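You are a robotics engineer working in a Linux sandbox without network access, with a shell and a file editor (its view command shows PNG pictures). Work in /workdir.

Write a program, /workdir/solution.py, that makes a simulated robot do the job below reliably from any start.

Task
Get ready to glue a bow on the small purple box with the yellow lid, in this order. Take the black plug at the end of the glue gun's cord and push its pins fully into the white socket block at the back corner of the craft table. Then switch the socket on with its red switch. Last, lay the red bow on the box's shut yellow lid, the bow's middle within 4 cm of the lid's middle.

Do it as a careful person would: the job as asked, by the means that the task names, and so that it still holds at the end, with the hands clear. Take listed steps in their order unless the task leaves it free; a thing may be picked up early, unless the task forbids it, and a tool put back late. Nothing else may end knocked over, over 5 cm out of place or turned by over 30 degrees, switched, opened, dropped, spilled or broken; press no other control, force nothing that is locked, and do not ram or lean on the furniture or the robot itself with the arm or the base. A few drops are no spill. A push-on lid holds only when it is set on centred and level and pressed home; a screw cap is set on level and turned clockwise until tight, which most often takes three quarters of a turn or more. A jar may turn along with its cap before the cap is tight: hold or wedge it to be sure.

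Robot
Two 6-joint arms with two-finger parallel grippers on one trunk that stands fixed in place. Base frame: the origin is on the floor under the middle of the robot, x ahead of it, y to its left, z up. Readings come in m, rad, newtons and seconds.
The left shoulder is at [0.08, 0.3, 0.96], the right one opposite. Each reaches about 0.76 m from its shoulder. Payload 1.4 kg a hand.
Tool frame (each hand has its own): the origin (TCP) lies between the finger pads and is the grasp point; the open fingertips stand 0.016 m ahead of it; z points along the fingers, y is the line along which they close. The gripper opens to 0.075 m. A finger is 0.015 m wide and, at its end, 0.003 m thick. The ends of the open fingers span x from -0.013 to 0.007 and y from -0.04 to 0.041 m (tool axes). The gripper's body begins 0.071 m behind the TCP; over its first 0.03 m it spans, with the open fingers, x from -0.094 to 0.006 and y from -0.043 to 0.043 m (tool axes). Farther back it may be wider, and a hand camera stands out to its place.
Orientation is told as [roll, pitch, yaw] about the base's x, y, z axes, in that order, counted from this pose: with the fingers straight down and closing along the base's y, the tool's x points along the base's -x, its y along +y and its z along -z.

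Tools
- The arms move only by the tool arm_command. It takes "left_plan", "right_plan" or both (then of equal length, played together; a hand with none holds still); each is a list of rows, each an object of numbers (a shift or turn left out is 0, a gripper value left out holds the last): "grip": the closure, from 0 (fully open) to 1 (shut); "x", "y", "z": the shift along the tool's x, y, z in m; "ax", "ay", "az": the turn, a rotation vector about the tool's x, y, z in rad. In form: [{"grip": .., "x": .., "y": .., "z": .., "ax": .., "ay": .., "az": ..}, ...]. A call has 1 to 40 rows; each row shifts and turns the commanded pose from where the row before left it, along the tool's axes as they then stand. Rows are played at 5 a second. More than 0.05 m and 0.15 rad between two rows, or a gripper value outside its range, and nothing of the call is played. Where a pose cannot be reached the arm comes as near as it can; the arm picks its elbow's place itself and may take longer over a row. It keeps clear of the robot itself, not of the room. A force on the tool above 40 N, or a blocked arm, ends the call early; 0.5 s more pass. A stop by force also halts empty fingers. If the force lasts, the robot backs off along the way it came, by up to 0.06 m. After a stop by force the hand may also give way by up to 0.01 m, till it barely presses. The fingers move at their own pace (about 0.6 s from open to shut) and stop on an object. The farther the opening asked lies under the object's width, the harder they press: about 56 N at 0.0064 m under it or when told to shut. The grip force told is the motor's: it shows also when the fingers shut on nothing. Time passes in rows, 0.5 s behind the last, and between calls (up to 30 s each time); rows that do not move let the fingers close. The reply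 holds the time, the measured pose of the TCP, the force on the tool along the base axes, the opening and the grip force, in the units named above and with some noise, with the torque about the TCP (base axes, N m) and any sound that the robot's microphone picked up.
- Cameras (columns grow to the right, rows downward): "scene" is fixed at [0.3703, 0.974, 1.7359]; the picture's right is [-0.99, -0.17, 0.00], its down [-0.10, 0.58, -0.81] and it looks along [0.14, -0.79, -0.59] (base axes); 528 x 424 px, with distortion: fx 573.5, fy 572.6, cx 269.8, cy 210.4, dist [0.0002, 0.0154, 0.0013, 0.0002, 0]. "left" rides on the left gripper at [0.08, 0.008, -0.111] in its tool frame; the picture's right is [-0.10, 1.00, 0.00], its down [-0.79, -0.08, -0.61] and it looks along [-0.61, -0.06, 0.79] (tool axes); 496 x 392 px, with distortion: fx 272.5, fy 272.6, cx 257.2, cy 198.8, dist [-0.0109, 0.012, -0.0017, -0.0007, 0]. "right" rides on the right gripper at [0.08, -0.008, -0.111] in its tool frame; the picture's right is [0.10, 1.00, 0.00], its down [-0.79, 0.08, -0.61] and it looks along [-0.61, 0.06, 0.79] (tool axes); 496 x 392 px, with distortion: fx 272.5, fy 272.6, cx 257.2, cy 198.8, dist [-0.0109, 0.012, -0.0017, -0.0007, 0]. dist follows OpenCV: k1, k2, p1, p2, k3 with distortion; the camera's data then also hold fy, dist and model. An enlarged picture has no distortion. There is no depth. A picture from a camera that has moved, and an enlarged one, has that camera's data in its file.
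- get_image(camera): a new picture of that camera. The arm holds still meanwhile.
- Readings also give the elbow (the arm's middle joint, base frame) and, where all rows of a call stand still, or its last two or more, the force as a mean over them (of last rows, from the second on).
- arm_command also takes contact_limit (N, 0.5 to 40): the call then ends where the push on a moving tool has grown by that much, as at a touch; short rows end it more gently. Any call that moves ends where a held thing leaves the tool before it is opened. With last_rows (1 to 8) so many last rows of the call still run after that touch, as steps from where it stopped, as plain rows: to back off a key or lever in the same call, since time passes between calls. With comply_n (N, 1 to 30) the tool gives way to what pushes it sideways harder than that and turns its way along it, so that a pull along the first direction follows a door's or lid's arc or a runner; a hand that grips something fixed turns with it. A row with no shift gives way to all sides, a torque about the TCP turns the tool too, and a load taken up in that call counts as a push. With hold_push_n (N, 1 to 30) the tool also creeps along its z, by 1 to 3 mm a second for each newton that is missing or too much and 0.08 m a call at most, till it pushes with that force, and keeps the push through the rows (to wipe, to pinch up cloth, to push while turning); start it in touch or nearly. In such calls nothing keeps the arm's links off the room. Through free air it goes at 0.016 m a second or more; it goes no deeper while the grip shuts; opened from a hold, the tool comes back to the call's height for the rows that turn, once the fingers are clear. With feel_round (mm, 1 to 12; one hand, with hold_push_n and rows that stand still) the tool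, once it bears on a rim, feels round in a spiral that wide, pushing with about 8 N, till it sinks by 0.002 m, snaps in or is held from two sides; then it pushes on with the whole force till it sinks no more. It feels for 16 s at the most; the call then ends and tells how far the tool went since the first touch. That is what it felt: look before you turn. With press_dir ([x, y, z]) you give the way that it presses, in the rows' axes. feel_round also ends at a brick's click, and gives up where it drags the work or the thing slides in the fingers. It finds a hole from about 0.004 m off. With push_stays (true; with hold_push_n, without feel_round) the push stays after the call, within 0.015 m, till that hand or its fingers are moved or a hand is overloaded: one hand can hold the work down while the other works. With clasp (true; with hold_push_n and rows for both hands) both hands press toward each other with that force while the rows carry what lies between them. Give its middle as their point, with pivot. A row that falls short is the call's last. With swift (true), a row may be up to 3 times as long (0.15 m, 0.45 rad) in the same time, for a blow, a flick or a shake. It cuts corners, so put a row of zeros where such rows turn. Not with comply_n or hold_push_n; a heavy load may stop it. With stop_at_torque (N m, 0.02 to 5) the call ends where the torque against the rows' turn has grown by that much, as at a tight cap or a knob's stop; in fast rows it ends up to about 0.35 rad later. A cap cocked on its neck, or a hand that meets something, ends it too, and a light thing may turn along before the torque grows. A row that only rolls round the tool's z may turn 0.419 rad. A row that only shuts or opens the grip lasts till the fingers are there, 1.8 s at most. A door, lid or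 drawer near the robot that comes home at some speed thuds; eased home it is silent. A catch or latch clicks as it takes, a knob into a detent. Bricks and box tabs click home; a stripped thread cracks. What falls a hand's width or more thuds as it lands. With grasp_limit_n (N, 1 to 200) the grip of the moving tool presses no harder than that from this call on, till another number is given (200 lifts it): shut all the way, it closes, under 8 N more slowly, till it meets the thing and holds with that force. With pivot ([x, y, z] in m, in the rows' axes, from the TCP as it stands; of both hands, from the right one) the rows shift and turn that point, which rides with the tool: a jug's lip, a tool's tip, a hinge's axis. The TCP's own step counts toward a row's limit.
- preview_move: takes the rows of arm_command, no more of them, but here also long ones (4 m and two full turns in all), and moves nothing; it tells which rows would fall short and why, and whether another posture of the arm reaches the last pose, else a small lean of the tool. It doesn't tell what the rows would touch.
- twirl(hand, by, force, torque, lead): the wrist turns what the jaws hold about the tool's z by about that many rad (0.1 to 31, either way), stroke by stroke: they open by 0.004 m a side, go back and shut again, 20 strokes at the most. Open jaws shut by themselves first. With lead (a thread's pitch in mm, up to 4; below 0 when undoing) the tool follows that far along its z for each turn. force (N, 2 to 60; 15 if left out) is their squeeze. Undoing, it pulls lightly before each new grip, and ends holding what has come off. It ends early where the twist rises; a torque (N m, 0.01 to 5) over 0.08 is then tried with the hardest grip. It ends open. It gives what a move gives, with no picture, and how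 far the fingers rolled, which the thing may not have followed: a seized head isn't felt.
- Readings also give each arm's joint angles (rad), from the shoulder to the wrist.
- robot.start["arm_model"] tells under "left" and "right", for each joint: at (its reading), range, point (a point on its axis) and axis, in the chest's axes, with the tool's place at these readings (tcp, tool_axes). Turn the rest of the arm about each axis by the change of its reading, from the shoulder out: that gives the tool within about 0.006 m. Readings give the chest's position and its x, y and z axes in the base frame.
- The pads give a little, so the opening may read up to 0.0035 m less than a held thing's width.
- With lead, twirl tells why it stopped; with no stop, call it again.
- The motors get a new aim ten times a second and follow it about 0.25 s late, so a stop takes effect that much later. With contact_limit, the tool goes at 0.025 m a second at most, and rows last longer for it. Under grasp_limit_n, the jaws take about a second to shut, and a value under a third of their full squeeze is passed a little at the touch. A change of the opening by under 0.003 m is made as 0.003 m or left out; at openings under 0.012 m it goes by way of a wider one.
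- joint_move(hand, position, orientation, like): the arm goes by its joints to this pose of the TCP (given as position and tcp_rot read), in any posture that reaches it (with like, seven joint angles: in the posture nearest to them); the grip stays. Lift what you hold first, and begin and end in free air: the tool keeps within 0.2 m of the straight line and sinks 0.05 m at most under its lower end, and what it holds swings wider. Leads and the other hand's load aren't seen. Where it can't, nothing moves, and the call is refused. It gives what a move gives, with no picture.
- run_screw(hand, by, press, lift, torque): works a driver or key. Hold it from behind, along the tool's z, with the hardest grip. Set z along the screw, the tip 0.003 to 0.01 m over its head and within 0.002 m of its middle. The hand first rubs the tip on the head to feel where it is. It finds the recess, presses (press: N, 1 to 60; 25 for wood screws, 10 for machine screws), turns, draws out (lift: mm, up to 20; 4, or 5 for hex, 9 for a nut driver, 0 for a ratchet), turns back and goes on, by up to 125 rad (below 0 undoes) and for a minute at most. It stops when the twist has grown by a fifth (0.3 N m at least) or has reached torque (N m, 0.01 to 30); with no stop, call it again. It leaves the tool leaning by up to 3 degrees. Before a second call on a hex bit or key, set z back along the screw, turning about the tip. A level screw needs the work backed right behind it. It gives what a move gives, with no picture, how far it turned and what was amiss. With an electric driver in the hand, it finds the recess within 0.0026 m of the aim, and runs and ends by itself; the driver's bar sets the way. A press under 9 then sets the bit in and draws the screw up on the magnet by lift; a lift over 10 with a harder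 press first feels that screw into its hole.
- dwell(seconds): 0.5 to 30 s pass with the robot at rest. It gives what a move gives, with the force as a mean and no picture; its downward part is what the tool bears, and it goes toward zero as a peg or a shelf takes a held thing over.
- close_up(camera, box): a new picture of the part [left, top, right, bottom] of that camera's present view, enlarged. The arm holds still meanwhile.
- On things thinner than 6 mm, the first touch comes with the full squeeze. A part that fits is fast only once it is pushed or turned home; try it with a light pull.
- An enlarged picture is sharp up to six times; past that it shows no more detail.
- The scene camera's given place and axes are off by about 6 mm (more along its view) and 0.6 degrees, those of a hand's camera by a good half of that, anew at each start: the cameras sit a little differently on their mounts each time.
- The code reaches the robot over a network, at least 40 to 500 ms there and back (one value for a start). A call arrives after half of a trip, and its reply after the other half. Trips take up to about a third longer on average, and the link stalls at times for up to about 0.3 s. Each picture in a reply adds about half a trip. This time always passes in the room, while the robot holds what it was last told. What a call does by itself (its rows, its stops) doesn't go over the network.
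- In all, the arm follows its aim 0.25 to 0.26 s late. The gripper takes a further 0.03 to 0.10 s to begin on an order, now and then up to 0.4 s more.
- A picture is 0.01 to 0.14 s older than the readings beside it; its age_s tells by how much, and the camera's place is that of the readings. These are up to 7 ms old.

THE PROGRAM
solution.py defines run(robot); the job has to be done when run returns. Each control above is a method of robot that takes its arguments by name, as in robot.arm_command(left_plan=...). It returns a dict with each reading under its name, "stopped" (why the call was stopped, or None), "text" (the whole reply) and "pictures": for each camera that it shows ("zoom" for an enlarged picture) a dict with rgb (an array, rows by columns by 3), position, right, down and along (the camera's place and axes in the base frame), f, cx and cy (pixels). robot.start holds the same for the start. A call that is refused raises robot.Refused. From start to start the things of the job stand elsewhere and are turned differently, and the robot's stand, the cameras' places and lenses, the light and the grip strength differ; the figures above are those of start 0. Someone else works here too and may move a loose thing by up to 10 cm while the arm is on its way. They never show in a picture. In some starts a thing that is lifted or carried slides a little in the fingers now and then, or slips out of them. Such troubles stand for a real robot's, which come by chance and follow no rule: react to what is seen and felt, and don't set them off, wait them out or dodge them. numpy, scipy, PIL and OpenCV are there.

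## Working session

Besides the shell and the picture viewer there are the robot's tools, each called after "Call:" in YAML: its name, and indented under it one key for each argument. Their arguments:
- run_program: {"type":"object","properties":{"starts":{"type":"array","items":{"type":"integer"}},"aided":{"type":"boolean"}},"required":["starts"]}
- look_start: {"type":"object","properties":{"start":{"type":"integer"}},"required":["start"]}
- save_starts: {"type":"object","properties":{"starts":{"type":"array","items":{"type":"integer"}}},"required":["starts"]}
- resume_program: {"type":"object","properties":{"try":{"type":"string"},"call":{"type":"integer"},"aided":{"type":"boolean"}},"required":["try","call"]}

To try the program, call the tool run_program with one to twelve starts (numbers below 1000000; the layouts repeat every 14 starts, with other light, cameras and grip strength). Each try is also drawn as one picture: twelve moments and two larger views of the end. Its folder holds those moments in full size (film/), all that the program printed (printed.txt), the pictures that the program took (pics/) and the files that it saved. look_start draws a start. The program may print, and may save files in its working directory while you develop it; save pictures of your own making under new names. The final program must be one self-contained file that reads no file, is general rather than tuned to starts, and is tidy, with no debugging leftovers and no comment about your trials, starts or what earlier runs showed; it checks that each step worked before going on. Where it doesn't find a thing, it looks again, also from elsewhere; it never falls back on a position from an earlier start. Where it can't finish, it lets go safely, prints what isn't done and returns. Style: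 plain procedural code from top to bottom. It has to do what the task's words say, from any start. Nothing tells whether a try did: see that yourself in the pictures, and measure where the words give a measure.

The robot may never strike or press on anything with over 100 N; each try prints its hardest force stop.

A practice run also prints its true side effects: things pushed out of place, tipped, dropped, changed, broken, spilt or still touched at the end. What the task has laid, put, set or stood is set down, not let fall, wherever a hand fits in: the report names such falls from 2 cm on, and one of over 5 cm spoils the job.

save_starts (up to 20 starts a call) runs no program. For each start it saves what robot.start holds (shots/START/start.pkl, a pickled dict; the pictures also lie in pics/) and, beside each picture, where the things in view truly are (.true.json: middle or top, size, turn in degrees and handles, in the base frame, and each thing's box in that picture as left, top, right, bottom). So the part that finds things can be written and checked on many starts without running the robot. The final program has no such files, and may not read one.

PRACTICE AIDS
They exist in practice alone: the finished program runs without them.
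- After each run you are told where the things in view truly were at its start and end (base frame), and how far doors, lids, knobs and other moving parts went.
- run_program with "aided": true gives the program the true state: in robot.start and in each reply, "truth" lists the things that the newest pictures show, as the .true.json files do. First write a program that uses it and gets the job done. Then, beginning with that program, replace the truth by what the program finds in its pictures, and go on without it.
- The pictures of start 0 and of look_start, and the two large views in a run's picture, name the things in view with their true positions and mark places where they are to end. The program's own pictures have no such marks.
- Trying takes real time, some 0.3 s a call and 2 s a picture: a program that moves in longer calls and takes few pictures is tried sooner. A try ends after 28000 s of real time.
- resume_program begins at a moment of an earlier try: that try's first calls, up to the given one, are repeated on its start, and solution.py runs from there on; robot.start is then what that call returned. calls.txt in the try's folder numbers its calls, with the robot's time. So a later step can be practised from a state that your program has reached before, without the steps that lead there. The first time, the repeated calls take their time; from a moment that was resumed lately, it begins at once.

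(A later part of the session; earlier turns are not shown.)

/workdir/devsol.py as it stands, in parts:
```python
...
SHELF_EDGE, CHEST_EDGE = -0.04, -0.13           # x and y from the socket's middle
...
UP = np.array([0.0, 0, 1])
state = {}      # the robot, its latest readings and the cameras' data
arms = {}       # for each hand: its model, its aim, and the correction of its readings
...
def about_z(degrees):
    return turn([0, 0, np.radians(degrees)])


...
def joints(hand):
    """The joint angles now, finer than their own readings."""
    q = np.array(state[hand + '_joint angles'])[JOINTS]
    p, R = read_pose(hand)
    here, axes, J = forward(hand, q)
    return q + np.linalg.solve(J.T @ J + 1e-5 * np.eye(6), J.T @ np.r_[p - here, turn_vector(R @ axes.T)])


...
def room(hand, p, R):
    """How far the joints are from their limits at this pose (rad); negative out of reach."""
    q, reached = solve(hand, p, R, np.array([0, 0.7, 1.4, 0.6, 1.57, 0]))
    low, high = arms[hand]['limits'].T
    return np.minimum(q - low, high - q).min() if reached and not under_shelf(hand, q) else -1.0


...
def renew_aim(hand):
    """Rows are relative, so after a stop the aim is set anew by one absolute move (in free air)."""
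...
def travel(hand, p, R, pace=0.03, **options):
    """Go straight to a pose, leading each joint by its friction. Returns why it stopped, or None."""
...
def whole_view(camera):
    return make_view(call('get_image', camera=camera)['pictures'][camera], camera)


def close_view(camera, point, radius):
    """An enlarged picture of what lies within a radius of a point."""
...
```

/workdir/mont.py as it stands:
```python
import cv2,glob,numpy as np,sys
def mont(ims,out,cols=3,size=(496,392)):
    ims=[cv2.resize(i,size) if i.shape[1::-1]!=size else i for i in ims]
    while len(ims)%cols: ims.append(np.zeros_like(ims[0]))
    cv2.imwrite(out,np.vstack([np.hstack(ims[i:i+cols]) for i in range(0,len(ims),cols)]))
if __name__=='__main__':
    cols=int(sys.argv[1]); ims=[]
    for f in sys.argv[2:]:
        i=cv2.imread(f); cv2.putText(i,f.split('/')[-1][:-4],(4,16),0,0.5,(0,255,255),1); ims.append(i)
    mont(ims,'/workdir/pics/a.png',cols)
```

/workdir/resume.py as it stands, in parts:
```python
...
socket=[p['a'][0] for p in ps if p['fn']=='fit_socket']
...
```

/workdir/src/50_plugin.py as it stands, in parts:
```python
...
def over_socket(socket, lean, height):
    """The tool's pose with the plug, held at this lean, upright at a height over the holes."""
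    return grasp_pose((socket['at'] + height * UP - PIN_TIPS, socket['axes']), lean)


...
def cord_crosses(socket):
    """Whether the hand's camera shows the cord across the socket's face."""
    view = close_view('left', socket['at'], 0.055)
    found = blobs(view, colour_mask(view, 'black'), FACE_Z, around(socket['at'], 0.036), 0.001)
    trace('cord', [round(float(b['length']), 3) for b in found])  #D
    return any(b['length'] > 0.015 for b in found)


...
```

```bash
cd /workdir; cat src/70*.py src/90*.py; cat resume.py; cat build.py; cat src/dev.py
```

```text
# ---------------------------------------------------------------- the lid and the bow
# Each is a dict: 'at' is its middle, 'heading' that of its long side.

BOW_OPENING = 0.046


def see_lid(view):
    """The lid: the place where its rectangle best covers what is yellow at its height. None if it doesn't show."""
    cell = 0.004
    x, y = np.meshgrid(np.arange(0.1, 0.95, cell), np.arange(-0.8, 0.2, cell), indexing='ij')
    grid = np.stack([x, y, np.full_like(x, LID_Z)], -1)
    pixels = project(view, grid)
    yellow, black = (sample(colour_mask(view, name).astype(np.float32), pixels) for name in ('yellow', 'black'))
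    plan = np.float32(np.where(yellow > 0.5, 1, -1.0 * (black < 0.5)) * in_picture(view, pixels))
    offsets = np.stack(np.meshgrid(*[np.arange(-36, 37) * cell] * 2, indexing='ij'), -1)
    best = (0, None)
    for yaw in range(0, 180, 3):
        outside = (np.abs(offsets @ about_z(yaw)[:2, :2]) - LID_HALF).max(-1)
        shape = np.float32(np.where(outside < 0, 1, -1.0 * (outside < 0.016)))
        score = cv2.filter2D(plan, -1, shape, borderType=cv2.BORDER_CONSTANT)
        score *= cv2.filter2D(np.float32(yellow), -1, np.float32(outside < 0)) > 0.3 * (outside < 0).sum()
        if score.max() > best[0]:
            best = score.max(), dict(at=grid.reshape(-1, 3)[score.argmax()], heading=yaw)
    trace('see_lid', best[0] * cell ** 2 / (4 * LID_HALF.prod()), best[1], truth('keepsake box'))  #D
    return best[1] if best[0] * cell ** 2 > 0.45 * 4 * LID_HALF.prod() else None


def fit_lid(view, lid):
    """The view with its camera moved so that the lid's edges fall on their pictures; None if too few do."""
    axes, x = about_z(lid['heading']), np.zeros(6)
    outward = np.repeat([[1.0, 0, 0], [-1, 0, 0], [0, 1, 0], [0, -1, 0]], 20, 0)
    along = np.cross(UP, outward)
    square = outward + along * np.tile(np.linspace(-0.85, 0.85, 20), 4)[:, None]
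    points = lid['at'] + (square * np.r_[LID_HALF, 0]) @ axes.T
    outward, along = outward @ axes.T, along @ axes.T
    points -= np.outer(((view['t'] - points) * outward).sum(1) > 0, LID_THICKNESS * UP)
    yellow, black = (colour_mask(view, name).astype(np.float32) for name in ('yellow', 'black'))
    for reach in (0.025, 0.01, 0.004):
        steps = np.linspace(-reach, reach, 81)[:, None]
        pixels = project(moved(view, x), points[:, None] + steps * outward[:, None])
        inside = sample(yellow, pixels)
        index = np.cumsum(inside - 0.5, 1).argmax(1)
        seen, beyond = (pixels[np.arange(80), np.clip(index + k, 0, 80)] for k in (0, 8))
        good = (index > 3) & (index < 77) & in_picture(view, beyond) & (sample(black, beyond) < 0.5)
        if good.sum() < 25:
            return None

        def misfit(x):
            edge = project(moved(view, x), points)
            line = unit(project(moved(view, x), points + 0.01 * along) - edge)
            return ((edge - seen)[:, 0] * line[:, 1] - (edge - seen)[:, 1] * line[:, 0])[good]

        x = robust_fit(misfit, x, [0.05] * 3 + [0.02] * 3, max(1, 300 * reach))
    fitting = (np.abs(misfit(x)) < 2).sum()
    trace('fit_lid', fitting, good.reshape(4, 20).sum(1), np.degrees(x[:3]), x[3:] * 1000)  #D
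    return moved(view, x) if fitting >= 30 else None


def sight_lid():
    """Measure the lid with the right hand and correct its readings by it. Returns the lid and the view, or None."""
    view = whole_view('right')
    lid = see_lid(view)
    better = None if lid is None else fit_lid(view, lid)
    if better is None:
        return None
    correct_readings(view, better)
    drift = arms['right']['shift'] * [1, 1, 0]
    lid['at'], better['t'] = lid['at'] - drift, better['t'] - drift
    arms['right']['shift'] -= drift
    trace('lid', lid, np.degrees(turn_vector(arms['right']['turn'])), arms['right']['shift'] * 1000)  #D
    return lid, better


def find_lid():
    spots = [(0.48, -0.43, LID_Z), (0.5, -0.28, LID_Z), (0.4, -0.52, LID_Z)]
    for distance, swing in ((0.3, 0), (0.33, 15), (0.28, -15)):
        near = search('right', spots, see_lid, 'the box')['at']
        cross_over('right', *look_pose('right', near, distance, swing), 1.03)
        sighted = sight_lid()
        if sighted is not None:
            return sighted
    raise GiveUp('the lid could not be measured')


def from_box(points, lid):
    """How far points lie from the box under this lid."""
    offsets = (points - lid['at']) @ about_z(lid['heading'])
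    offsets[..., :2] = np.abs(offsets[..., :2])
    return np.linalg.norm(np.maximum(offsets - np.r_[LID_HALF, 0], 0), axis=-1)


def has_two_loops(view, red, blob):
    """Whether a patch is full of red toward both ends and narrow between them."""
    points = blob['points'][sample(red.astype(np.float32), project(view, blob['points'])) > 0.5]
    along = (points - blob['at']) @ about_z(blob['heading'])[:, 0] / blob['length']
    widths = np.histogram(along, np.linspace(-0.45, 0.45, 16))[0]
    loop = min((along < 0).sum(), (along > 0).sum()) * blob['area'] / len(blob['points'])
    return loop > 2.5e-4 and widths[4:11].min() < 0.8 * min(widths[:6].max(), widths[9:].max())


def see_bow(view, near, radius):
    """The bow, known by its two red loops, on the level of a point that it lies near. None if it doesn't show."""
    red = colour_mask(view, 'red')
    found = blobs(view, red, near[2], around(near, radius), 0.001, join=0.016)
    for b in found: trace('  red', b['at'], b['length'], b['width'], b['area'] * 1e4, b['heading'])  #D
    found = [b for b in found
             if 0.045 < b['length'] < 0.095 and 0.012 < b['width'] < 0.5 * b['length'] and has_two_loops(view, red, b)]
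    trace('see_bow', len(found), truth('bow'))  #D
    return min(found, key=lambda b: np.linalg.norm(b['at'] - near), default=None)


def recognise_bow(view):
    for blob in blobs(view, colour_mask(view, 'red'), BOW_Z, (0.2, 0.8, -0.62, 0.25), join=0.016):
        if 2e-4 < blob['area'] < 2e-3:
            bow = see_bow(close_view(view['camera'], blob['at'], 0.07), blob['at'], 0.07)
            if bow is not None:
                return bow
    return None


def bow_look_poses(bow, lid):
    """Poses above the box's height for a look at the bow; first those where the box does not hide it."""
    ends = bow['at'] + np.outer([-0.035, 0.035], about_z(bow['heading'])[:, 0])
    poses = [look_pose('right', bow['at'], 0.3, swing) for swing in (0, 20, -20, 40, -40)]
    poses = [(np.r_[p[:2], max(p[2], 1.01)], R) for p, R in poses]

    def hidden(look):
        eye = look[0] + look[1] @ arms['right']['lens']
        return from_box(np.linspace(ends, eye, 30), lid).min() < 0.015

    return sorted(poses, key=hidden)


def find_bow(lid):
    """Find the bow on the chest, and measure it from close above with the right hand."""
    spots = [(0.5, -0.22, CHEST_Z), (0.6, -0.2, CHEST_Z), (0.42, -0.1, CHEST_Z), (0.55, -0.35, CHEST_Z)]
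    for attempt in range(4):
        near = search('right', spots, recognise_bow, 'the red bow')
        cross_over('right', *bow_look_poses(near, lid)[attempt], 1.01)
        bow = see_bow(close_view('right', near['at'], 0.08), near['at'], 0.08) or recognise_bow(whole_view('right'))
        if bow is not None:
            return bow
    raise GiveUp('the red bow could not be measured')


def over_lid(lid, lean):
    """Tool axes for laying the bow on the lid, clear of its knob, and their lean, as near this one as can be."""
    straight = heading(lid['at'] - arms['right']['points'][0])
    off = (lid['heading'] - straight + 90) % 180 - 90
    azimuth = straight + np.sign(off) * max(abs(off) - 45, 0)
    while lean < 55 and room('right', lid['at'] + 0.03 * UP, leaning(azimuth, lean)) < 0.2:
        lean += 3
    return leaning(azimuth, lean), lean


def choose_bow_grasp(bow, lid):
    """How far the fingers' azimuth is turned from the bow's heading, and their lean."""
    least, options = over_lid(lid, 10)[1], []
    for skew in (0, 10, -10, 20, -20, 30, -30, 40, -40):
        for side in (0, 180):
            for lean in range(5, 50, 5):
                R = leaning(bow['heading'] + side + skew, lean)
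                p = bow['at'] - BOW_HEIGHT * UP - R @ FINGERTIP
                balls, radii = hand_balls(p, R, BOW_OPENING)
                clearance = (from_box(balls, lid) - radii).min()
                spare = room('right', p + 0.01 * UP, R) if clearance > 0 else -1
                if spare > 0.05:
                    cost = (skew / 25) ** 2 + max(lean - 15, 0) / 15 + max(least - lean, 0) / 35
                    options.append((cost - 6 * min(spare, 0.3) - 150 * min(clearance, 0.018), side + skew, lean))
    if not options:
        raise GiveUp('no grasp of the bow can be reached')
    return min(options)[1:]


def grasp_bow(bow, lid):
    """Set the open fingertips down on both sides of the bow's knot and shut them. Returns their lean, or None."""
    skew, lean = choose_bow_grasp(bow, lid)
    R, at = leaning(bow['heading'] + skew, lean), bow['at']
    trace('bow grasp', heading(R[:, 1]) - 90, skew % 180, lean)  #D

    def tool_at(height):
        return at + (height - BOW_HEIGHT) * UP - R @ FINGERTIP

    grip('right', BOW_OPENING)
    if cross_over('right', tool_at(0.07), R, 1.01):
        return None
    for height in (0.035, 0.014, 0.014, 0.014, None):
        bow = see_bow(close_view('right', at, 0.06), at, 0.06)
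        if bow is None or np.linalg.norm(bow['at'] - at) > 0.04:
            return None
        at = bow['at']
        error = tool_at(0) - pose('right')[0]
        trace('bow error', error * 1000)  #D
        if height is None or np.linalg.norm(error) < 0.007:
            break
        if rise('right', tool_at(0.022)[2]) or travel('right', tool_at(height), R, pace=0.01):
            return None
        if height < 0.02:
            if not touch_down('right', tool_at(0), 0.02):
                return None
            p, axes = pose('right')
            trace('touched', p + axes @ FINGERTIP, at)  #D
            arms['right']['shift'][2] += at[2] - BOW_HEIGHT - (p + axes @ FINGERTIP)[2]
    take_hold('right', grasp_limit_n=20)
    trace('gap', state['right_finger_gap'], state['right_finger_force'])  #D
    return lean if holds('right') else None


def set_bow_down(lid, lean):
    """Carry the bow to the middle of the lid and set it down there. Returns whether it did."""
    close = False
    for _ in range(8):
        R, lean = over_lid(lid, lean)
        p = lid['at'] - R @ FINGERTIP
        cross_over('right', p + 0.04 * UP if close else p - 0.12 * R[:, 2], R, 1.0 if close else 1.02)
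        if not holds('right'):
            return False
        sighted = sight_lid()
        expected, lid = lid, (sighted or find_lid())[0]
        still = sighted is not None and np.linalg.norm(lid['at'] - expected['at']) < 0.025
        if close and still:
            p = lid['at'] - R @ FINGERTIP
            travel('right', p + 0.014 * UP, R, pace=0.01)
            return holds('right') and touch_down('right', p, 0.015) and holds('right')
        close = still
    return False


def lay_bow():
    """Lay the bow on the lid and check its place; a bow that got away or lies too far out is taken up again."""
    laid = False
    for attempts_left in range(5, -1, -1):
        lid, view = find_lid()
        bow = see_bow(view, lid['at'] + BOW_HEIGHT * UP, 0.12)
        if bow is not None and from_box(bow['at'] - BOW_HEIGHT * UP, lid) > 0:
            bow = None
        trace('laid', bow and (bow['at'] - lid['at']) * 1000, laid)  #D
        if laid and bow is not None and np.linalg.norm((bow['at'] - lid['at'])[:2]) < 0.027:
            return
        if attempts_left:
            lean = grasp_bow(bow or find_bow(lid), lid)
            laid = lean is not None and set_bow_down(lid, lean)
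            if laid:
                let_go('right')
            else:
                put_back('right')
    raise GiveUp('the bow got away too often')


def run(robot):
    robot = Recorder(robot)  #D
    set_up(robot)
    to_do = ['push the plug into the socket', 'switch the socket on', 'lay the bow on the lid']
    try:
        for hand in ('right', 'left'):
            measured = measure_mount(hand)
            park(hand)
            if not measured:
                measure_mount(hand)
        socket = find_socket()
        plug_in(socket)
        to_do.pop(0)
        switch_on(socket)
        to_do.pop(0)
        park('left')
        lay_bow()
        to_do.pop(0)
        park('right')
        print('All done.')
    except (GiveUp, robot.Refused, ValueError) as reason:
        print(f"Not done: {'; '.join(to_do)} ({reason}).")
        whole_view('scene'); whole_view('left')  #D
        for hand in arms:
            put_back(hand)
            park(hand)
    finally:  #D
        robot.save()  #D


"""resume.py RUN N  < body  : solution.py whose run() restores the state at probe call N and runs body"""
import sys,pickle,base64,zlib,subprocess,re,numpy as np
run,n=sys.argv[1],int(sys.argv[2])
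subprocess.run(['python3','build.py'])
P=pickle.load(open(f'runs/{run}/probes.pkl','rb'))
ps=[p for p in P if p['n']<=n]
socket=[p['a'][0] for p in ps if p['fn']=='fit_socket']
pl=[p for p in ps if p['fn']=='fit_plug']
import glob,json
cams={}
for c in ('left','right','scene'):
    import cv2
    j=json.load(open(f'runs/{run}/pics/000_{c}.json')); im=cv2.imread(f'runs/{run}/pics/000_{c}.png')
    d=pickle.load(open(f"shots/{int(run.split('start')[1])%14}/start.pkl",'rb'))['pictures'][c]
    d=dict(d,rgb=im*0); d.update({k:j[k] for k in d if k in j}); cams[c]=d
print('arms from call',ps[-1]['n'])
blob=base64.b64encode(zlib.compress(pickle.dumps(dict(arms=ps[-1]['arms'],socket=socket[-1] if socket else None,cams=cams,plug=(pl[-1]['out'][0],{k:v for k,v in pl[-1]['view'].items() if k!='rgb'}) if pl else None)))).decode()
body=''.join('        '+l for l in sys.stdin)
s=open('solution.py').read()+f'''
def run(robot):
    import base64, zlib
    globals()['VERBOSE'] = True
    robot = Recorder(robot); robot.n = {n}
    B = pickle.loads(zlib.decompress(base64.b64decode("{blob}")))
    state.update(robot.start, robot=robot, cameras=B['cams']); arms.update(B['arms']); socket = B['socket']
    call('dwell', seconds=0.5)
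    if B['plug']:
        (c, A), v = B['plug']; p, R = tool_of(v); held = (R.T @ (c - p), R.T @ A)
    try:
{body}
    except GiveUp as reason:
        print('not done:', reason)
    finally:
        robot.save()
'''
compile(s,'s','exec'); open('solution.py','w').write(s)
import sys,glob
src=''.join(open(f).read() for f in sorted(glob.glob('/workdir/src/[0-9]*.py')))
if len(sys.argv)>1 and sys.argv[1]=='final':
    src=''.join(l for l in src.splitlines(True) if not l.rstrip().endswith('#D'))
else:
    src+=open('/workdir/src/dev.py').read()
    open('/workdir/devsol.py','w').write('OFFLINE=1\n'+src)
compile(src,'solution.py','exec')
open('/workdir/solution.py','w').write(src)
print(len(src.splitlines()),'lines')


import pickle, sys
np.set_printoptions(precision=4, suppress=True, linewidth=200)
TRUTH = {}
STEPS = ('plug', 'bow')
LOG = []
VERBOSE = 'OFFLINE' in globals()
PROBES = []


class Recorder:
    def __init__(self, robot):
        self.robot, self.start, self.Refused, self.n = robot, robot.start, robot.Refused, 0
        self.note(robot.start)

    def note(self, reply):
        for t in reply.get('truth') or []:
            if t['name'] != 'bow' or t['centre'][1] < 0.3:
                TRUTH[t['name']] = dict(t, n=self.n)

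    def __getattr__(self, name):
        def method(**kw):
            reply = getattr(self.robot, name)(**kw)
            self.n += 1
            self.note(reply)
            extra = [l for l in reply['text'].split('\n') if not l.startswith(('left', 'right', 'chest', 'clock', 'stopped', 'stops so far', 'taken')) and 'times; it' not in l]
            if extra: trace('   text:', extra)
            return reply
        return method

    def save(self):
        pickle.dump(PROBES, open('probes.pkl', 'wb'))
        open('trace.txt', 'w').write('\n'.join(LOG) + '\n')


def truth(name):
    t = TRUTH.get(name)
    return None if t is None else ' '.join(str(t.get(k)) for k in ('centre', 'yaw', 'tilt', 'foot_top_z', 'now') if k in t) + ('' if t['n'] == state['robot'].n else ' (old)')


def true_tips():
    t, s = TRUTH.get('glue gun plug'), TRUTH.get('table socket')
    if t is None or s is None: return None
    d = (np.array(t['centre']) - s['centre']) * 1000
    return f"[{d[0]:.0f} {d[1]:.0f} {(t['centre'][2] - 0.0215 - 0.802) * 1000:.1f}] yaw {t['yaw']:.0f} tilt {t['tilt']}"


def trace(*a):
    def f(x):
        if isinstance(x, np.ndarray): return '[' + ' '.join(f'{v:.1f}' if np.abs(x).max() > 1.2 else f'{v:.3f}' for v in x.ravel()) + ']'
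        return f'{x:.3f}' if isinstance(x, (float, np.floating)) else str(x)
    line = ' '.join([f"#{getattr(state.get('robot'), 'n', 0)}", *map(f, a)])
    LOG.append(line)
    if VERBOSE: print(line)


def probed(fn):
    def wrapper(view, *a, **k):
        out = fn(view, *a, **k)
        PROBES.append(dict(fn=fn.__name__, n=state['robot'].n, view=dict(view, rgb=np.round(view['rgb']).astype(np.uint8)), a=pickle.loads(pickle.dumps(a)), k=k,
                           out=dict(out, rgb=None) if isinstance(out, dict) and 'rgb' in out else out, truth=dict(TRUTH), arms=pickle.loads(pickle.dumps(arms))))
        return out
    return wrapper


if 'OFFLINE' not in globals():
    for _name in ('fit_plug', 'fit_socket', 'see_plug', 'see_holes', 'see_lid', 'fit_lid', 'see_bow', 'rocker_is_on'):
        if _name in globals(): globals()[_name] = probed(globals()[_name])
```

```bash
cd /workdir; ls runs | tail -8; sed -n 170,200p runs/029_start201/calls.txt | cut -c1-160; tail -30 runs/029_start201/trace.txt | cut -c1-220
```

```text
026_start210
026_start211
027_start201
027_start204
027_start207
028_start201
029_start201
030_start201
170 280.9 s arm_command
171 282.5 s arm_command
172 282.9 s close_up
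173 286.6 s arm_command
174 287.9 s arm_command
175 289.7 s arm_command
176 291.1 s arm_command
177 291.6 s close_up
178 294.1 s arm_command
179 294.5 s close_up
180 296.7 s arm_command
181 297.1 s close_up
182 299.6 s arm_command
183 301.6 s arm_command
184 303.5 s arm_command
185 305.6 s arm_command
186 306.1 s close_up
187 308.8 s arm_command
188 310.9 s arm_command
189 313.0 s arm_command
190 313.4 s close_up
191 316.1 s arm_command
192 318.2 s arm_command
193 320.4 s arm_command
194 320.8 s close_up
195 321.4 s close_up
196 326.0 s arm_command
197 326.4 s close_up
198 328.2 s arm_command
199 328.7 s close_up
200 330.6 s arm_command
#599 see_plug 4 0.800 [0.629 0.336 0.835] -87.945 -3.406 [0.629, 0.346, 0.82] 94.0 13 [0.794, 0.846]
#599 see_plug 12 0.800 [0.629 0.336 0.835] -87.945 -3.406 [0.629, 0.346, 0.82] 94.0 13 [0.794, 0.846]
#602 see_plug 4 0.870 [0.632 0.341 0.838] -267.680 3.934 [0.629, 0.346, 0.82] 94.0 13 [0.794, 0.846]
#602 choice 180 36 None
#607 grasp 0.070 0.880 [22.1 7.7 -75.0] [-0.0 1.3 -0.2] [0.630 0.343 0.833] [0.629, 0.346, 0.82] 94.0 13 [0.794, 0.846]
#609 grasp 0.035 0.940 [13.0 4.9 -31.7] [0.809 -0.473 0.905] [0.629 0.345 0.833] [0.629, 0.346, 0.82] 94.0 13 [0.794, 0.846]
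#611 grasp 0.000 0.890 [-0.618 -0.571 0.504] [-0.085 -0.462 -0.053] [0.629 0.345 0.833] [0.629, 0.346, 0.82] 94.0 13 [0.794, 0.846]
#612 gap 0.035 57.300
#616 cord [np.float64(0.051), np.float64(0.005), np.float64(0.005)]
#620 cord [np.float64(0.052), np.float64(0.005)]
#624 cord [np.float64(0.052), np.float64(0.005)]
#637 down [20.1 15.4 11.4 8.4 6.0 5.9 5.6 5.1 4.8 4.6 4.2]
#643 see_plug 4 0.190 [0.670 0.193 0.710] -122.174 3.028 [0.621, 0.343, 0.828] 170.0 90 [0.802, 0.853]
#643 see_plug 12 0.210 [0.645 0.159 0.709] -27.581 48.193 [0.621, 0.343, 0.828] 170.0 90 [0.802, 0.853]
#644 see_plug 4 0.210 [0.552 0.250 0.794] -208.403 0.947 [0.621, 0.343, 0.828] 170.0 90 [0.802, 0.853]
#644 see_plug 12 0.250 [0.420 0.201 0.707] -112.466 -41.529 [0.621, 0.343, 0.828] 170.0 90 [0.802, 0.853]
#645 see_plug 4 0.360 [0.264 0.235 0.791] -82.911 1.548 [0.621, 0.343, 0.828] 170.0 90 [0.802, 0.853]
#645 see_plug 12 0.310 [0.272 0.233 0.781] -180.859 41.217 [0.621, 0.343, 0.828] 170.0 90 [0.802, 0.853]
#655 see_plug 4 0.050 [0.802 0.048 0.868] -89.637 -0.770 [0.621, 0.343, 0.828] 170.0 90 [0.802, 0.853]
#655 see_plug 12 0.230 [0.801 0.035 0.852] -164.609 -40.398 [0.621, 0.343, 0.828] 170.0 90 [0.802, 0.853]
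#656 see_plug 2 0.390 [0.720 0.330 0.765] -273.307 3.226 [0.621, 0.343, 0.828] 170.0 90 [0.802, 0.853]
#656 see_plug 10 0.620 [0.720 0.329 0.778] -92.459 -43.629 [0.621, 0.343, 0.828] 170.0 90 [0.802, 0.853]
#658 see_plug 2 0.440 [0.637 0.335 0.824] -92.352 -7.244 [0.621, 0.343, 0.828] 170.0 90 [0.802, 0.853]
#658 see_plug 6 0.600 [0.634 0.324 0.823] -269.713 42.613 [0.621, 0.343, 0.828] 170.0 90 [0.802, 0.853]
#668 see_plug 4 0.180 [0.142 -0.075 0.835] -1.491 1.115 [0.621, 0.343, 0.828] 170.0 90 [0.802, 0.853]
#668 see_plug 12 0.170 [0.139 -0.084 0.823] -351.966 45.259 [0.621, 0.343, 0.828] 170.0 90 [0.802, 0.853]
#673 see_plug 2 0.320 [0.557 0.233 0.797] -280.895 -1.628 [0.621, 0.343, 0.828] 170.0 90 [0.802, 0.853]
#673 see_plug 9 0.320 [0.557 0.233 0.797] -280.895 -1.628 [0.621, 0.343, 0.828] 170.0 90 [0.802, 0.853]
#677 see_plug 3 0.410 [0.628 0.332 0.842] -317.996 -6.497 [0.621, 0.343, 0.828] 170.0 90 [0.802, 0.853]
#677 see_plug 10 0.400 [0.630 0.327 0.823] -319.809 -39.844 [0.621, 0.343, 0.828] 170.0 90 [0.802, 0.853]
```

```bash
cd /workdir; ls runs/030_start201 runs/030_start201/pics | head -40; head -30 runs/030_start201/printed.txt | cut -c1-200; cat runs/030_start201/calls.txt | tail -5; tail -25 solution.py | cut -c1-200
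```

```text
runs/030_start201:
calls.txt
film
film.png
pics
printed.txt
solution.py

runs/030_start201/pics:
225_zoom.json
225_zoom.png
Traceback (most recent call last):
  File "solution.py", line 1378, in run
    set_up(robot)
    ~~~~~~^^^^^^^
  File "solution.py", line 99, in set_up
    t, axes = camera_pose(robot.start['pictures'][hand])
                          ~~~~~~~~~~~~~~~~~~~~~~~^^^^^^
KeyError: 'left'
182 299.6 s arm_command
183 301.6 s arm_command
184 303.5 s arm_command
185 305.6 s arm_command
186 306.1 s close_up
    d = (np.array(t['centre']) - s['centre']) * 1000
    return f"[{d[0]:.0f} {d[1]:.0f} {(t['centre'][2] - 0.0215 - 0.802) * 1000:.1f}] yaw {t['yaw']:.0f} tilt {t['tilt']}"


def trace(*a):
    def f(x):
        if isinstance(x, np.ndarray): return '[' + ' '.join(f'{v:.1f}' if np.abs(x).max() > 1.2 else f'{v:.3f}' for v in x.ravel()) + ']'
        return f'{x:.3f}' if isinstance(x, (float, np.floating)) else str(x)
    line = ' '.join([f"#{getattr(state.get('robot'), 'n', 0)}", *map(f, a)])
    LOG.append(line)
    if VERBOSE: print(line)


def probed(fn):
    def wrapper(view, *a, **k):
        out = fn(view, *a, **k)
        PROBES.append(dict(fn=fn.__name__, n=state['robot'].n, view=dict(view, rgb=np.round(view['rgb']).astype(np.uint8)), a=pickle.loads(pickle.dumps(a)), k=k,
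                           out=dict(out, rgb=None) if isinstance(out, dict) and 'rgb' in out else out, truth=dict(TRUTH), arms=pickle.loads(pickle.dumps(arms))))
        return out
    return wrapper


if 'OFFLINE' not in globals():
    for _name in ('fit_plug', 'fit_socket', 'see_plug', 'see_holes', 'see_lid', 'fit_lid', 'see_bow', 'rocker_is_on'):
        if _name in globals(): globals()[_name] = probed(globals()[_name])
```

```bash
cd /workdir; python3 resume.py 027_start201 40 <<'EOF'
state['shelf_x'] = socket['at'][0] + SHELF_EDGE
arms['left'].update(aim=joints('left'), aim_known=False)
arms['left'].update({key: value.copy() for key, value in socket['correction'].items()})
renew_aim('left')
p, R = over_socket(socket, 36, 0.06)
travel('left', p, R)
print('before', cord_crosses(socket)); whole_view('scene')
Y = about_z(40) @ R
for k in range(2):
    for point, axes in ((p + 0.1 * UP, R), (p + [0, 0.05, 0.1], Y), (p + [0, 0.05, -0.03], Y), (p - 0.03 * UP, R), (p, R)):
        print(travel('left', point, axes), room('left', point, axes))
        if k == 0: close_view('scene', socket['at'], 0.15)
    print('after', cord_crosses(socket)); close_view('scene', socket['at'], 0.15)
EOF
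```

```text
1474 lines
arms from call 40
```

Call:
resume_program:
  try: "runs/029_start201"
  call: 186

```text
start 201: the program ran to its end; ended at 340 s after 24 calls; force stops 0; side effects: glue gun plug is still touched; picture: runs/031_start201/film.png
truly, at the start (base frame, m): glue gun plug middle [0.445, 0.138, 0.841], turned 163.0 degrees; table socket middle [0.63, 0.35, 0.791], turned -90.0 degrees; socket switch middle [0.63, 0.282, 0.803], turned to -11.0 degrees (shut -11.0, open 11.0); bow middle [0.51, -0.214, 0.825], turned 48.0 degrees; keepsake box middle [0.438, -0.476, 0.882], turned -108.0 degrees; ink pad middle [0.365, -0.2, 0.827], turned -93.0 degrees; stick-on gem middle [0.495, -0.13, 0.825], turned -90.0 degrees; glue gun cord middle [0.27, 0.37, 0.769]; dial middle [0.67, -0.23, 0.868], turned to 0.0 degrees (shut 0.0, open 355.0); kitchen timer middle [0.67, -0.23, 0.837], turned -90.0 degrees; hot glue stick middle [0.49, 0.47, 0.867], slid to 0.0 (shut 0.0, open 0.049); keepsake box drawer middle [0.421, -0.47, 0.842], slid to 0.0 (shut 0.0, open 0.095); backing card middle [0.495, -0.107, 0.82], turned -90.0 degrees; keepsake box lid middle [0.434, -0.475, 0.948], turned to -0.0 degrees (shut 0.0, open 110.0); top craft chest drawer middle [0.452, -0.18, 0.697], slid to 0.0 (shut 0.0, open 0.353); stick-on gem middle [0.495, -0.085, 0.825], turned -90.0 degrees
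truly, at the end (base frame, m): glue gun plug middle [0.624, 0.351, 0.88], turned 89.0 degrees; table socket middle [0.63, 0.35, 0.791], turned -90.0 degrees; socket switch middle [0.63, 0.282, 0.803], turned to -11.0 degrees (shut -11.0, open 11.0); bow middle [0.51, -0.214, 0.825], turned 48.0 degrees; keepsake box middle [0.438, -0.476, 0.882], turned -108.0 degrees; hot glue stick middle [0.49, 0.47, 0.867], slid to 0.0 (shut 0.0, open 0.049); keepsake box lid middle [0.434, -0.475, 0.948], turned to -0.0 degrees (shut 0.0, open 110.0); glue gun middle [0.49, 0.554, 0.815], turned 90.0 degrees; bead jar lid middle [0.67, 0.12, 0.909], turned -90.0 degrees; bead jar middle [0.67, 0.12, 0.866], turned -90.0 degrees; bow middle [0.666, 0.58, 0.765], turned -81.0 degrees; keepsake box drawer middle [0.421, -0.47, 0.842], slid to 0.0 (shut 0.0, open 0.095); glue gun cord middle [0.362, 0.388, 0.777]; ink pad middle [0.365, -0.2, 0.827], turned -93.0 degrees; small spray bottle trigger middle [0.67, 0.031, 1.0], turned to -0.0 degrees (shut 0.0, open 20.0); rubber stamp middle [0.37, -0.1, 0.851], turned -82.0 degrees
truly, parts that move: socket switch turns from -11 (shut) to 11 (open) degrees: -11 at the start, -11 to -11 on the way, -11 at the end; dial turns from 0 (shut) to 355 (open) degrees: 0 at the start, 0 to 0 on the way, 0 at the end; hot glue stick slides from 0 (shut) to 49 (open) mm: 0 at the start, 0 to 0 on the way, 0 at the end; keepsake box drawer slides from 0 (shut) to 95 (open) mm: 0 at the start, 0 to 0 on the way, 0 at the end; keepsake box lid turns from 0 (shut) to 110 (open) degrees: -0 at the start, -0 to -0 on the way, -0 at the end; top craft chest drawer slides from 0 (shut) to 353 (open) mm: 0 at the start, 0 to 0 on the way, 0 at the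 end; small spray bottle trigger turns from 0 (shut) to 20 (open) degrees: -0 at the start, -0 to -0 on the way, -0 at the end
#44 cord [0.066, 0.005]
before True
None -1.0
None -1.0
None 0.4829102805753444
None 0.6684733257442126
None 0.5809897027567508
#56 cord [0.065, 0.005]
after True
None -1.0
None -1.0
None 0.4829102805753444
None 0.6684733257442126
None 0.5809897027567508
#63 cord [0.064, 0.005]
after True
```

```bash
cd /workdir; ls runs/031_start201/pics; python3 mont.py 3 $(ls runs/031_start201/pics/*zoom.png | head -9)
```

```text
226_zoom.json
226_zoom.png
230_zoom.json
230_zoom.png
231_scene.json
231_scene.png
233_zoom.json
233_zoom.png
235_zoom.json
235_zoom.png
237_zoom.json
237_zoom.png
239_zoom.json
239_zoom.png
241_zoom.json
241_zoom.png
242_zoom.json
242_zoom.png
243_zoom.json
243_zoom.png
250_zoom.json
250_zoom.png
251_zoom.json
251_zoom.png
```

View /workdir/pics/a.png

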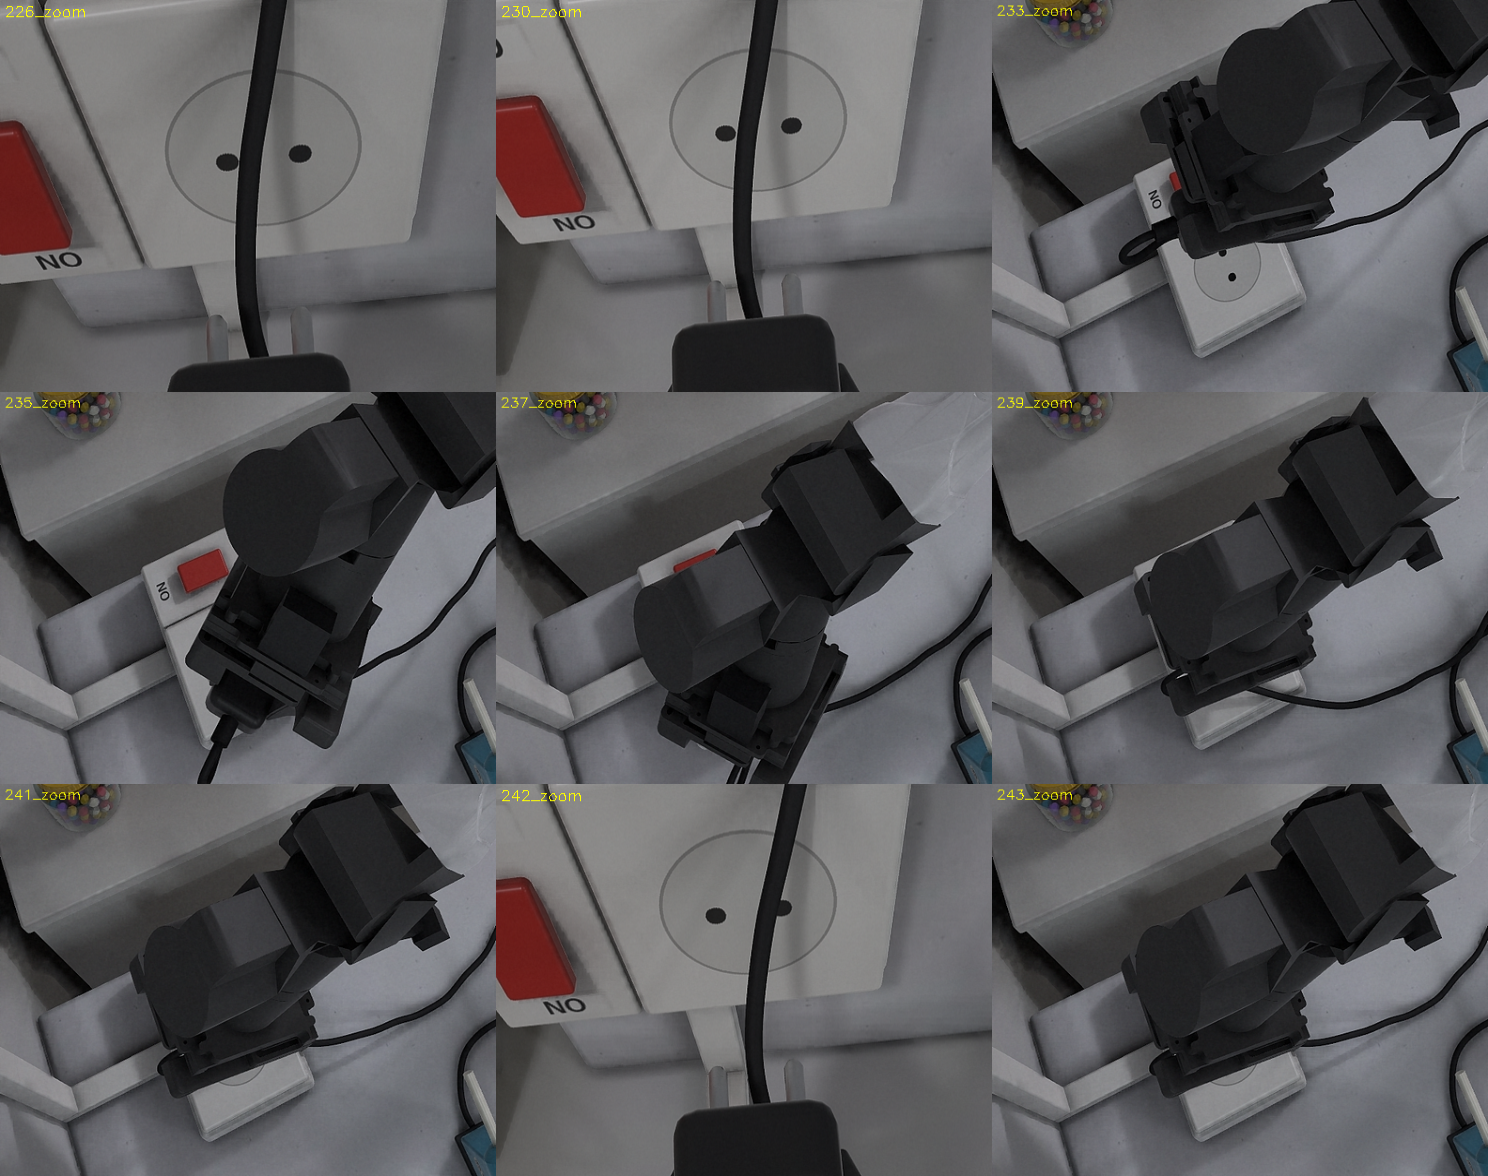

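```bash
cd /workdir; python3 resume.py 027_start201 40 <<'EOF'
state['shelf_x'] = socket['at'][0] + SHELF_EDGE
arms['left'].update(aim=joints('left'), aim_known=False)
arms['left'].update({key: value.copy() for key, value in socket['correction'].items()})
renew_aim('left')
p, R = over_socket(socket, 36, 0.06)
travel('left', p, R)
print('before', cord_crosses(socket))
Y = about_z(40) @ R
for k in range(2):
    for point, axes in ((p + [-0.17, -0.03, 0.04], R), (p + [-0.17, -0.03, 0.04], Y), (p + [-0.01, 0.04, 0.0], Y), (p, R)):
        print(travel('left', point, axes), room('left', point, axes))
        close_view('scene', socket['at'] - [0.08, 0, 0], 0.2)
    print('after', cord_crosses(socket))
EOF
```

```text
1474 lines
arms from call 40
```

Call:
resume_program:
  try: "runs/029_start201"
  call: 186

```text
start 201: the program ran to its end; ended at 336 s after 22 calls; force stops 0; side effects: glue gun plug is still touched; picture: runs/032_start201/film.png
truly, at the start (base frame, m): glue gun plug middle [0.445, 0.138, 0.841], turned 163.0 degrees; table socket middle [0.63, 0.35, 0.791], turned -90.0 degrees; socket switch middle [0.63, 0.282, 0.803], turned to -11.0 degrees (shut -11.0, open 11.0); bow middle [0.51, -0.214, 0.825], turned 48.0 degrees; keepsake box middle [0.438, -0.476, 0.882], turned -108.0 degrees; ink pad middle [0.365, -0.2, 0.827], turned -93.0 degrees; stick-on gem middle [0.495, -0.13, 0.825], turned -90.0 degrees; glue gun cord middle [0.27, 0.37, 0.769]; dial middle [0.67, -0.23, 0.868], turned to 0.0 degrees (shut 0.0, open 355.0); kitchen timer middle [0.67, -0.23, 0.837], turned -90.0 degrees; hot glue stick middle [0.49, 0.47, 0.867], slid to 0.0 (shut 0.0, open 0.049); keepsake box drawer middle [0.421, -0.47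, 0.842], slid to 0.0 (shut 0.0, open 0.095); backing card middle [0.495, -0.107, 0.82], turned -90.0 degrees; keepsake box lid middle [0.434, -0.475, 0.948], turned to -0.0 degrees (shut 0.0, open 110.0); top craft chest drawer middle [0.452, -0.18, 0.697], slid to 0.0 (shut 0.0, open 0.353); stick-on gem middle [0.495, -0.085, 0.825], turned -90.0 degrees
truly, at the end (base frame, m): glue gun plug middle [0.623, 0.348, 0.879], turned 89.0 degrees; table socket middle [0.63, 0.35, 0.791], turned -90.0 degrees; socket switch middle [0.63, 0.282, 0.803], turned to -11.0 degrees (shut -11.0, open 11.0); bow middle [0.51, -0.214, 0.825], turned 48.0 degrees; keepsake box middle [0.438, -0.476, 0.882], turned -108.0 degrees; hot glue stick middle [0.49, 0.47, 0.867], slid to 0.0 (shut 0.0, open 0.049); keepsake box lid middle [0.434, -0.475, 0.948], turned to -0.0 degrees (shut 0.0, open 110.0); bead jar lid middle [0.67, 0.12, 0.909], turned -90.0 degrees; glue gun middle [0.49, 0.554, 0.815], turned 90.0 degrees; bead jar middle [0.67, 0.12, 0.866], turned -90.0 degrees; bow middle [0.666, 0.58, 0.765], turned -81.0 degrees; keepsake box drawer middle [0.421, -0.47, 0.842], slid to 0.0 (shut 0.0, open 0.095); glue gun cord middle [0.358, 0.394, 0.776]; ink pad middle [0.365, -0.2, 0.827], turned -93.0 degrees; small spray bottle trigger middle [0.67, 0.031, 1.0], turned to -0.0 degrees (shut 0.0, open 20.0); rubber stamp middle [0.37, -0.1, 0.851], turned -82.0 degrees
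truly, parts that move: socket switch turns from -11 (shut) to 11 (open) degrees: -11 at the start, -11 to -11 on the way, -11 at the end; dial turns from 0 (shut) to 355 (open) degrees: 0 at the start, 0 to 0 on the way, 0 at the end; hot glue stick slides from 0 (shut) to 49 (open) mm: 0 at the start, 0 to 0 on the way, 0 at the end; keepsake box drawer slides from 0 (shut) to 95 (open) mm: 0 at the start, 0 to 0 on the way, 0 at the end; keepsake box lid turns from 0 (shut) to 110 (open) degrees: -0 at the start, -0 to -0 on the way, -0 at the end; top craft chest drawer slides from 0 (shut) to 353 (open) mm: 0 at the start, 0 to 0 on the way, 0 at the end; small spray bottle trigger turns from 0 (shut) to 20 (open) degrees: -0 at the start, -0 to -0 on the way, -0 at the end
#44 cord [0.065, 0.005]
before True
None 1.0113233662761736
None 0.8526447101328252
None 0.49504838866854745
None 0.5809897027567508
#53 cord [0.056, 0.005, 0.005]
after True
None 1.0113233662761736
None 0.8526447101328252
None 0.49504838866854745
None 0.5809897027567508
#62 cord [0.066, 0.005, 0.005]
after True
```

```bash
cd /workdir; python3 mont.py 3 $(ls runs/032_start201/pics/*zoom.png | sed -n 2,7p)
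```

```text
(no output)
```

View /workdir/pics/a.png

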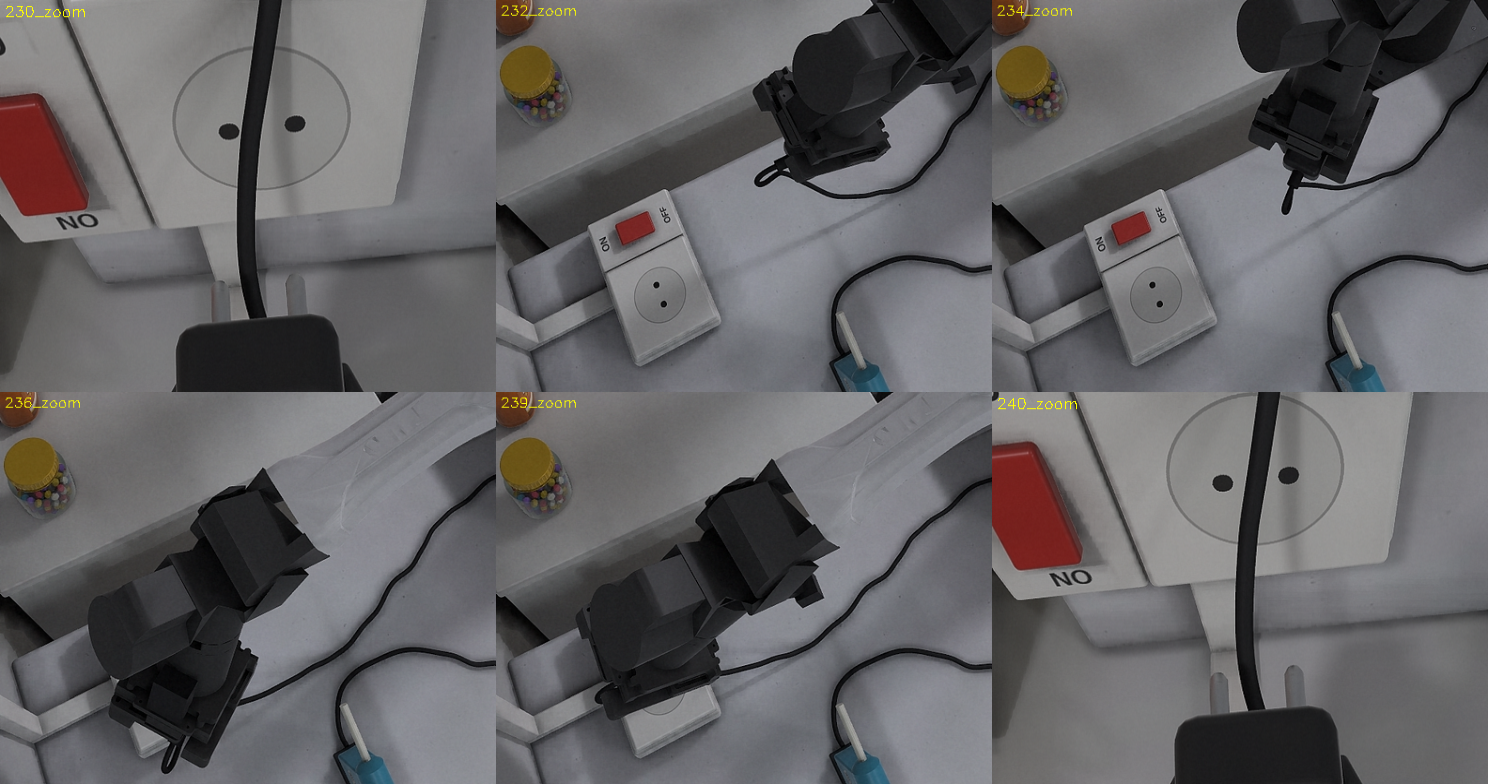

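```bash
cd /workdir
python3 build.py; cat summ.py
```

```text
1474 lines
import sys,glob,re
for f in sorted(glob.glob(f'runs/{sys.argv[1]}_*/trace.txt')):
    L=open(f).read().split('\n'); c=lambda k: sum(1 for l in L if re.match(r'#\d+ +'+k,l))
    held=[float(l.split()[2]) for l in L if re.match(r'#\d+ held',l)]
    ch=[' '.join(l.split()[2:4]) for l in L if re.match(r'#\d+ choice',l)]
    laid=[l.split(None,2)[2] for l in L if re.match(r'#\d+ laid',l)]
    print(f[14:-10],'see',c('see_plug'),ch,'gr',c('grasp'),'tips',c('tips'),'held',min(held,default=0),'pr',c('pressed'),'ins',c('in socket'),'rock',c('rocker'),'bg',c('bow grasp'),'be',c('bow error'),'lid',c('lid'),'stops',' '.join(l.split()[0]+l.split()[2][0]+('B' if 'blocked' in l else 'F' if 'force' in l else 'SLIP' if 'left the tool' in l else l[-60:]) for l in L if re.match(r'#\d+ stop',l)),laid[-1:],' '.join(l.split()[0]+l.split("'")[1].replace('heard: ','') for l in L if 'text:' in l))
```

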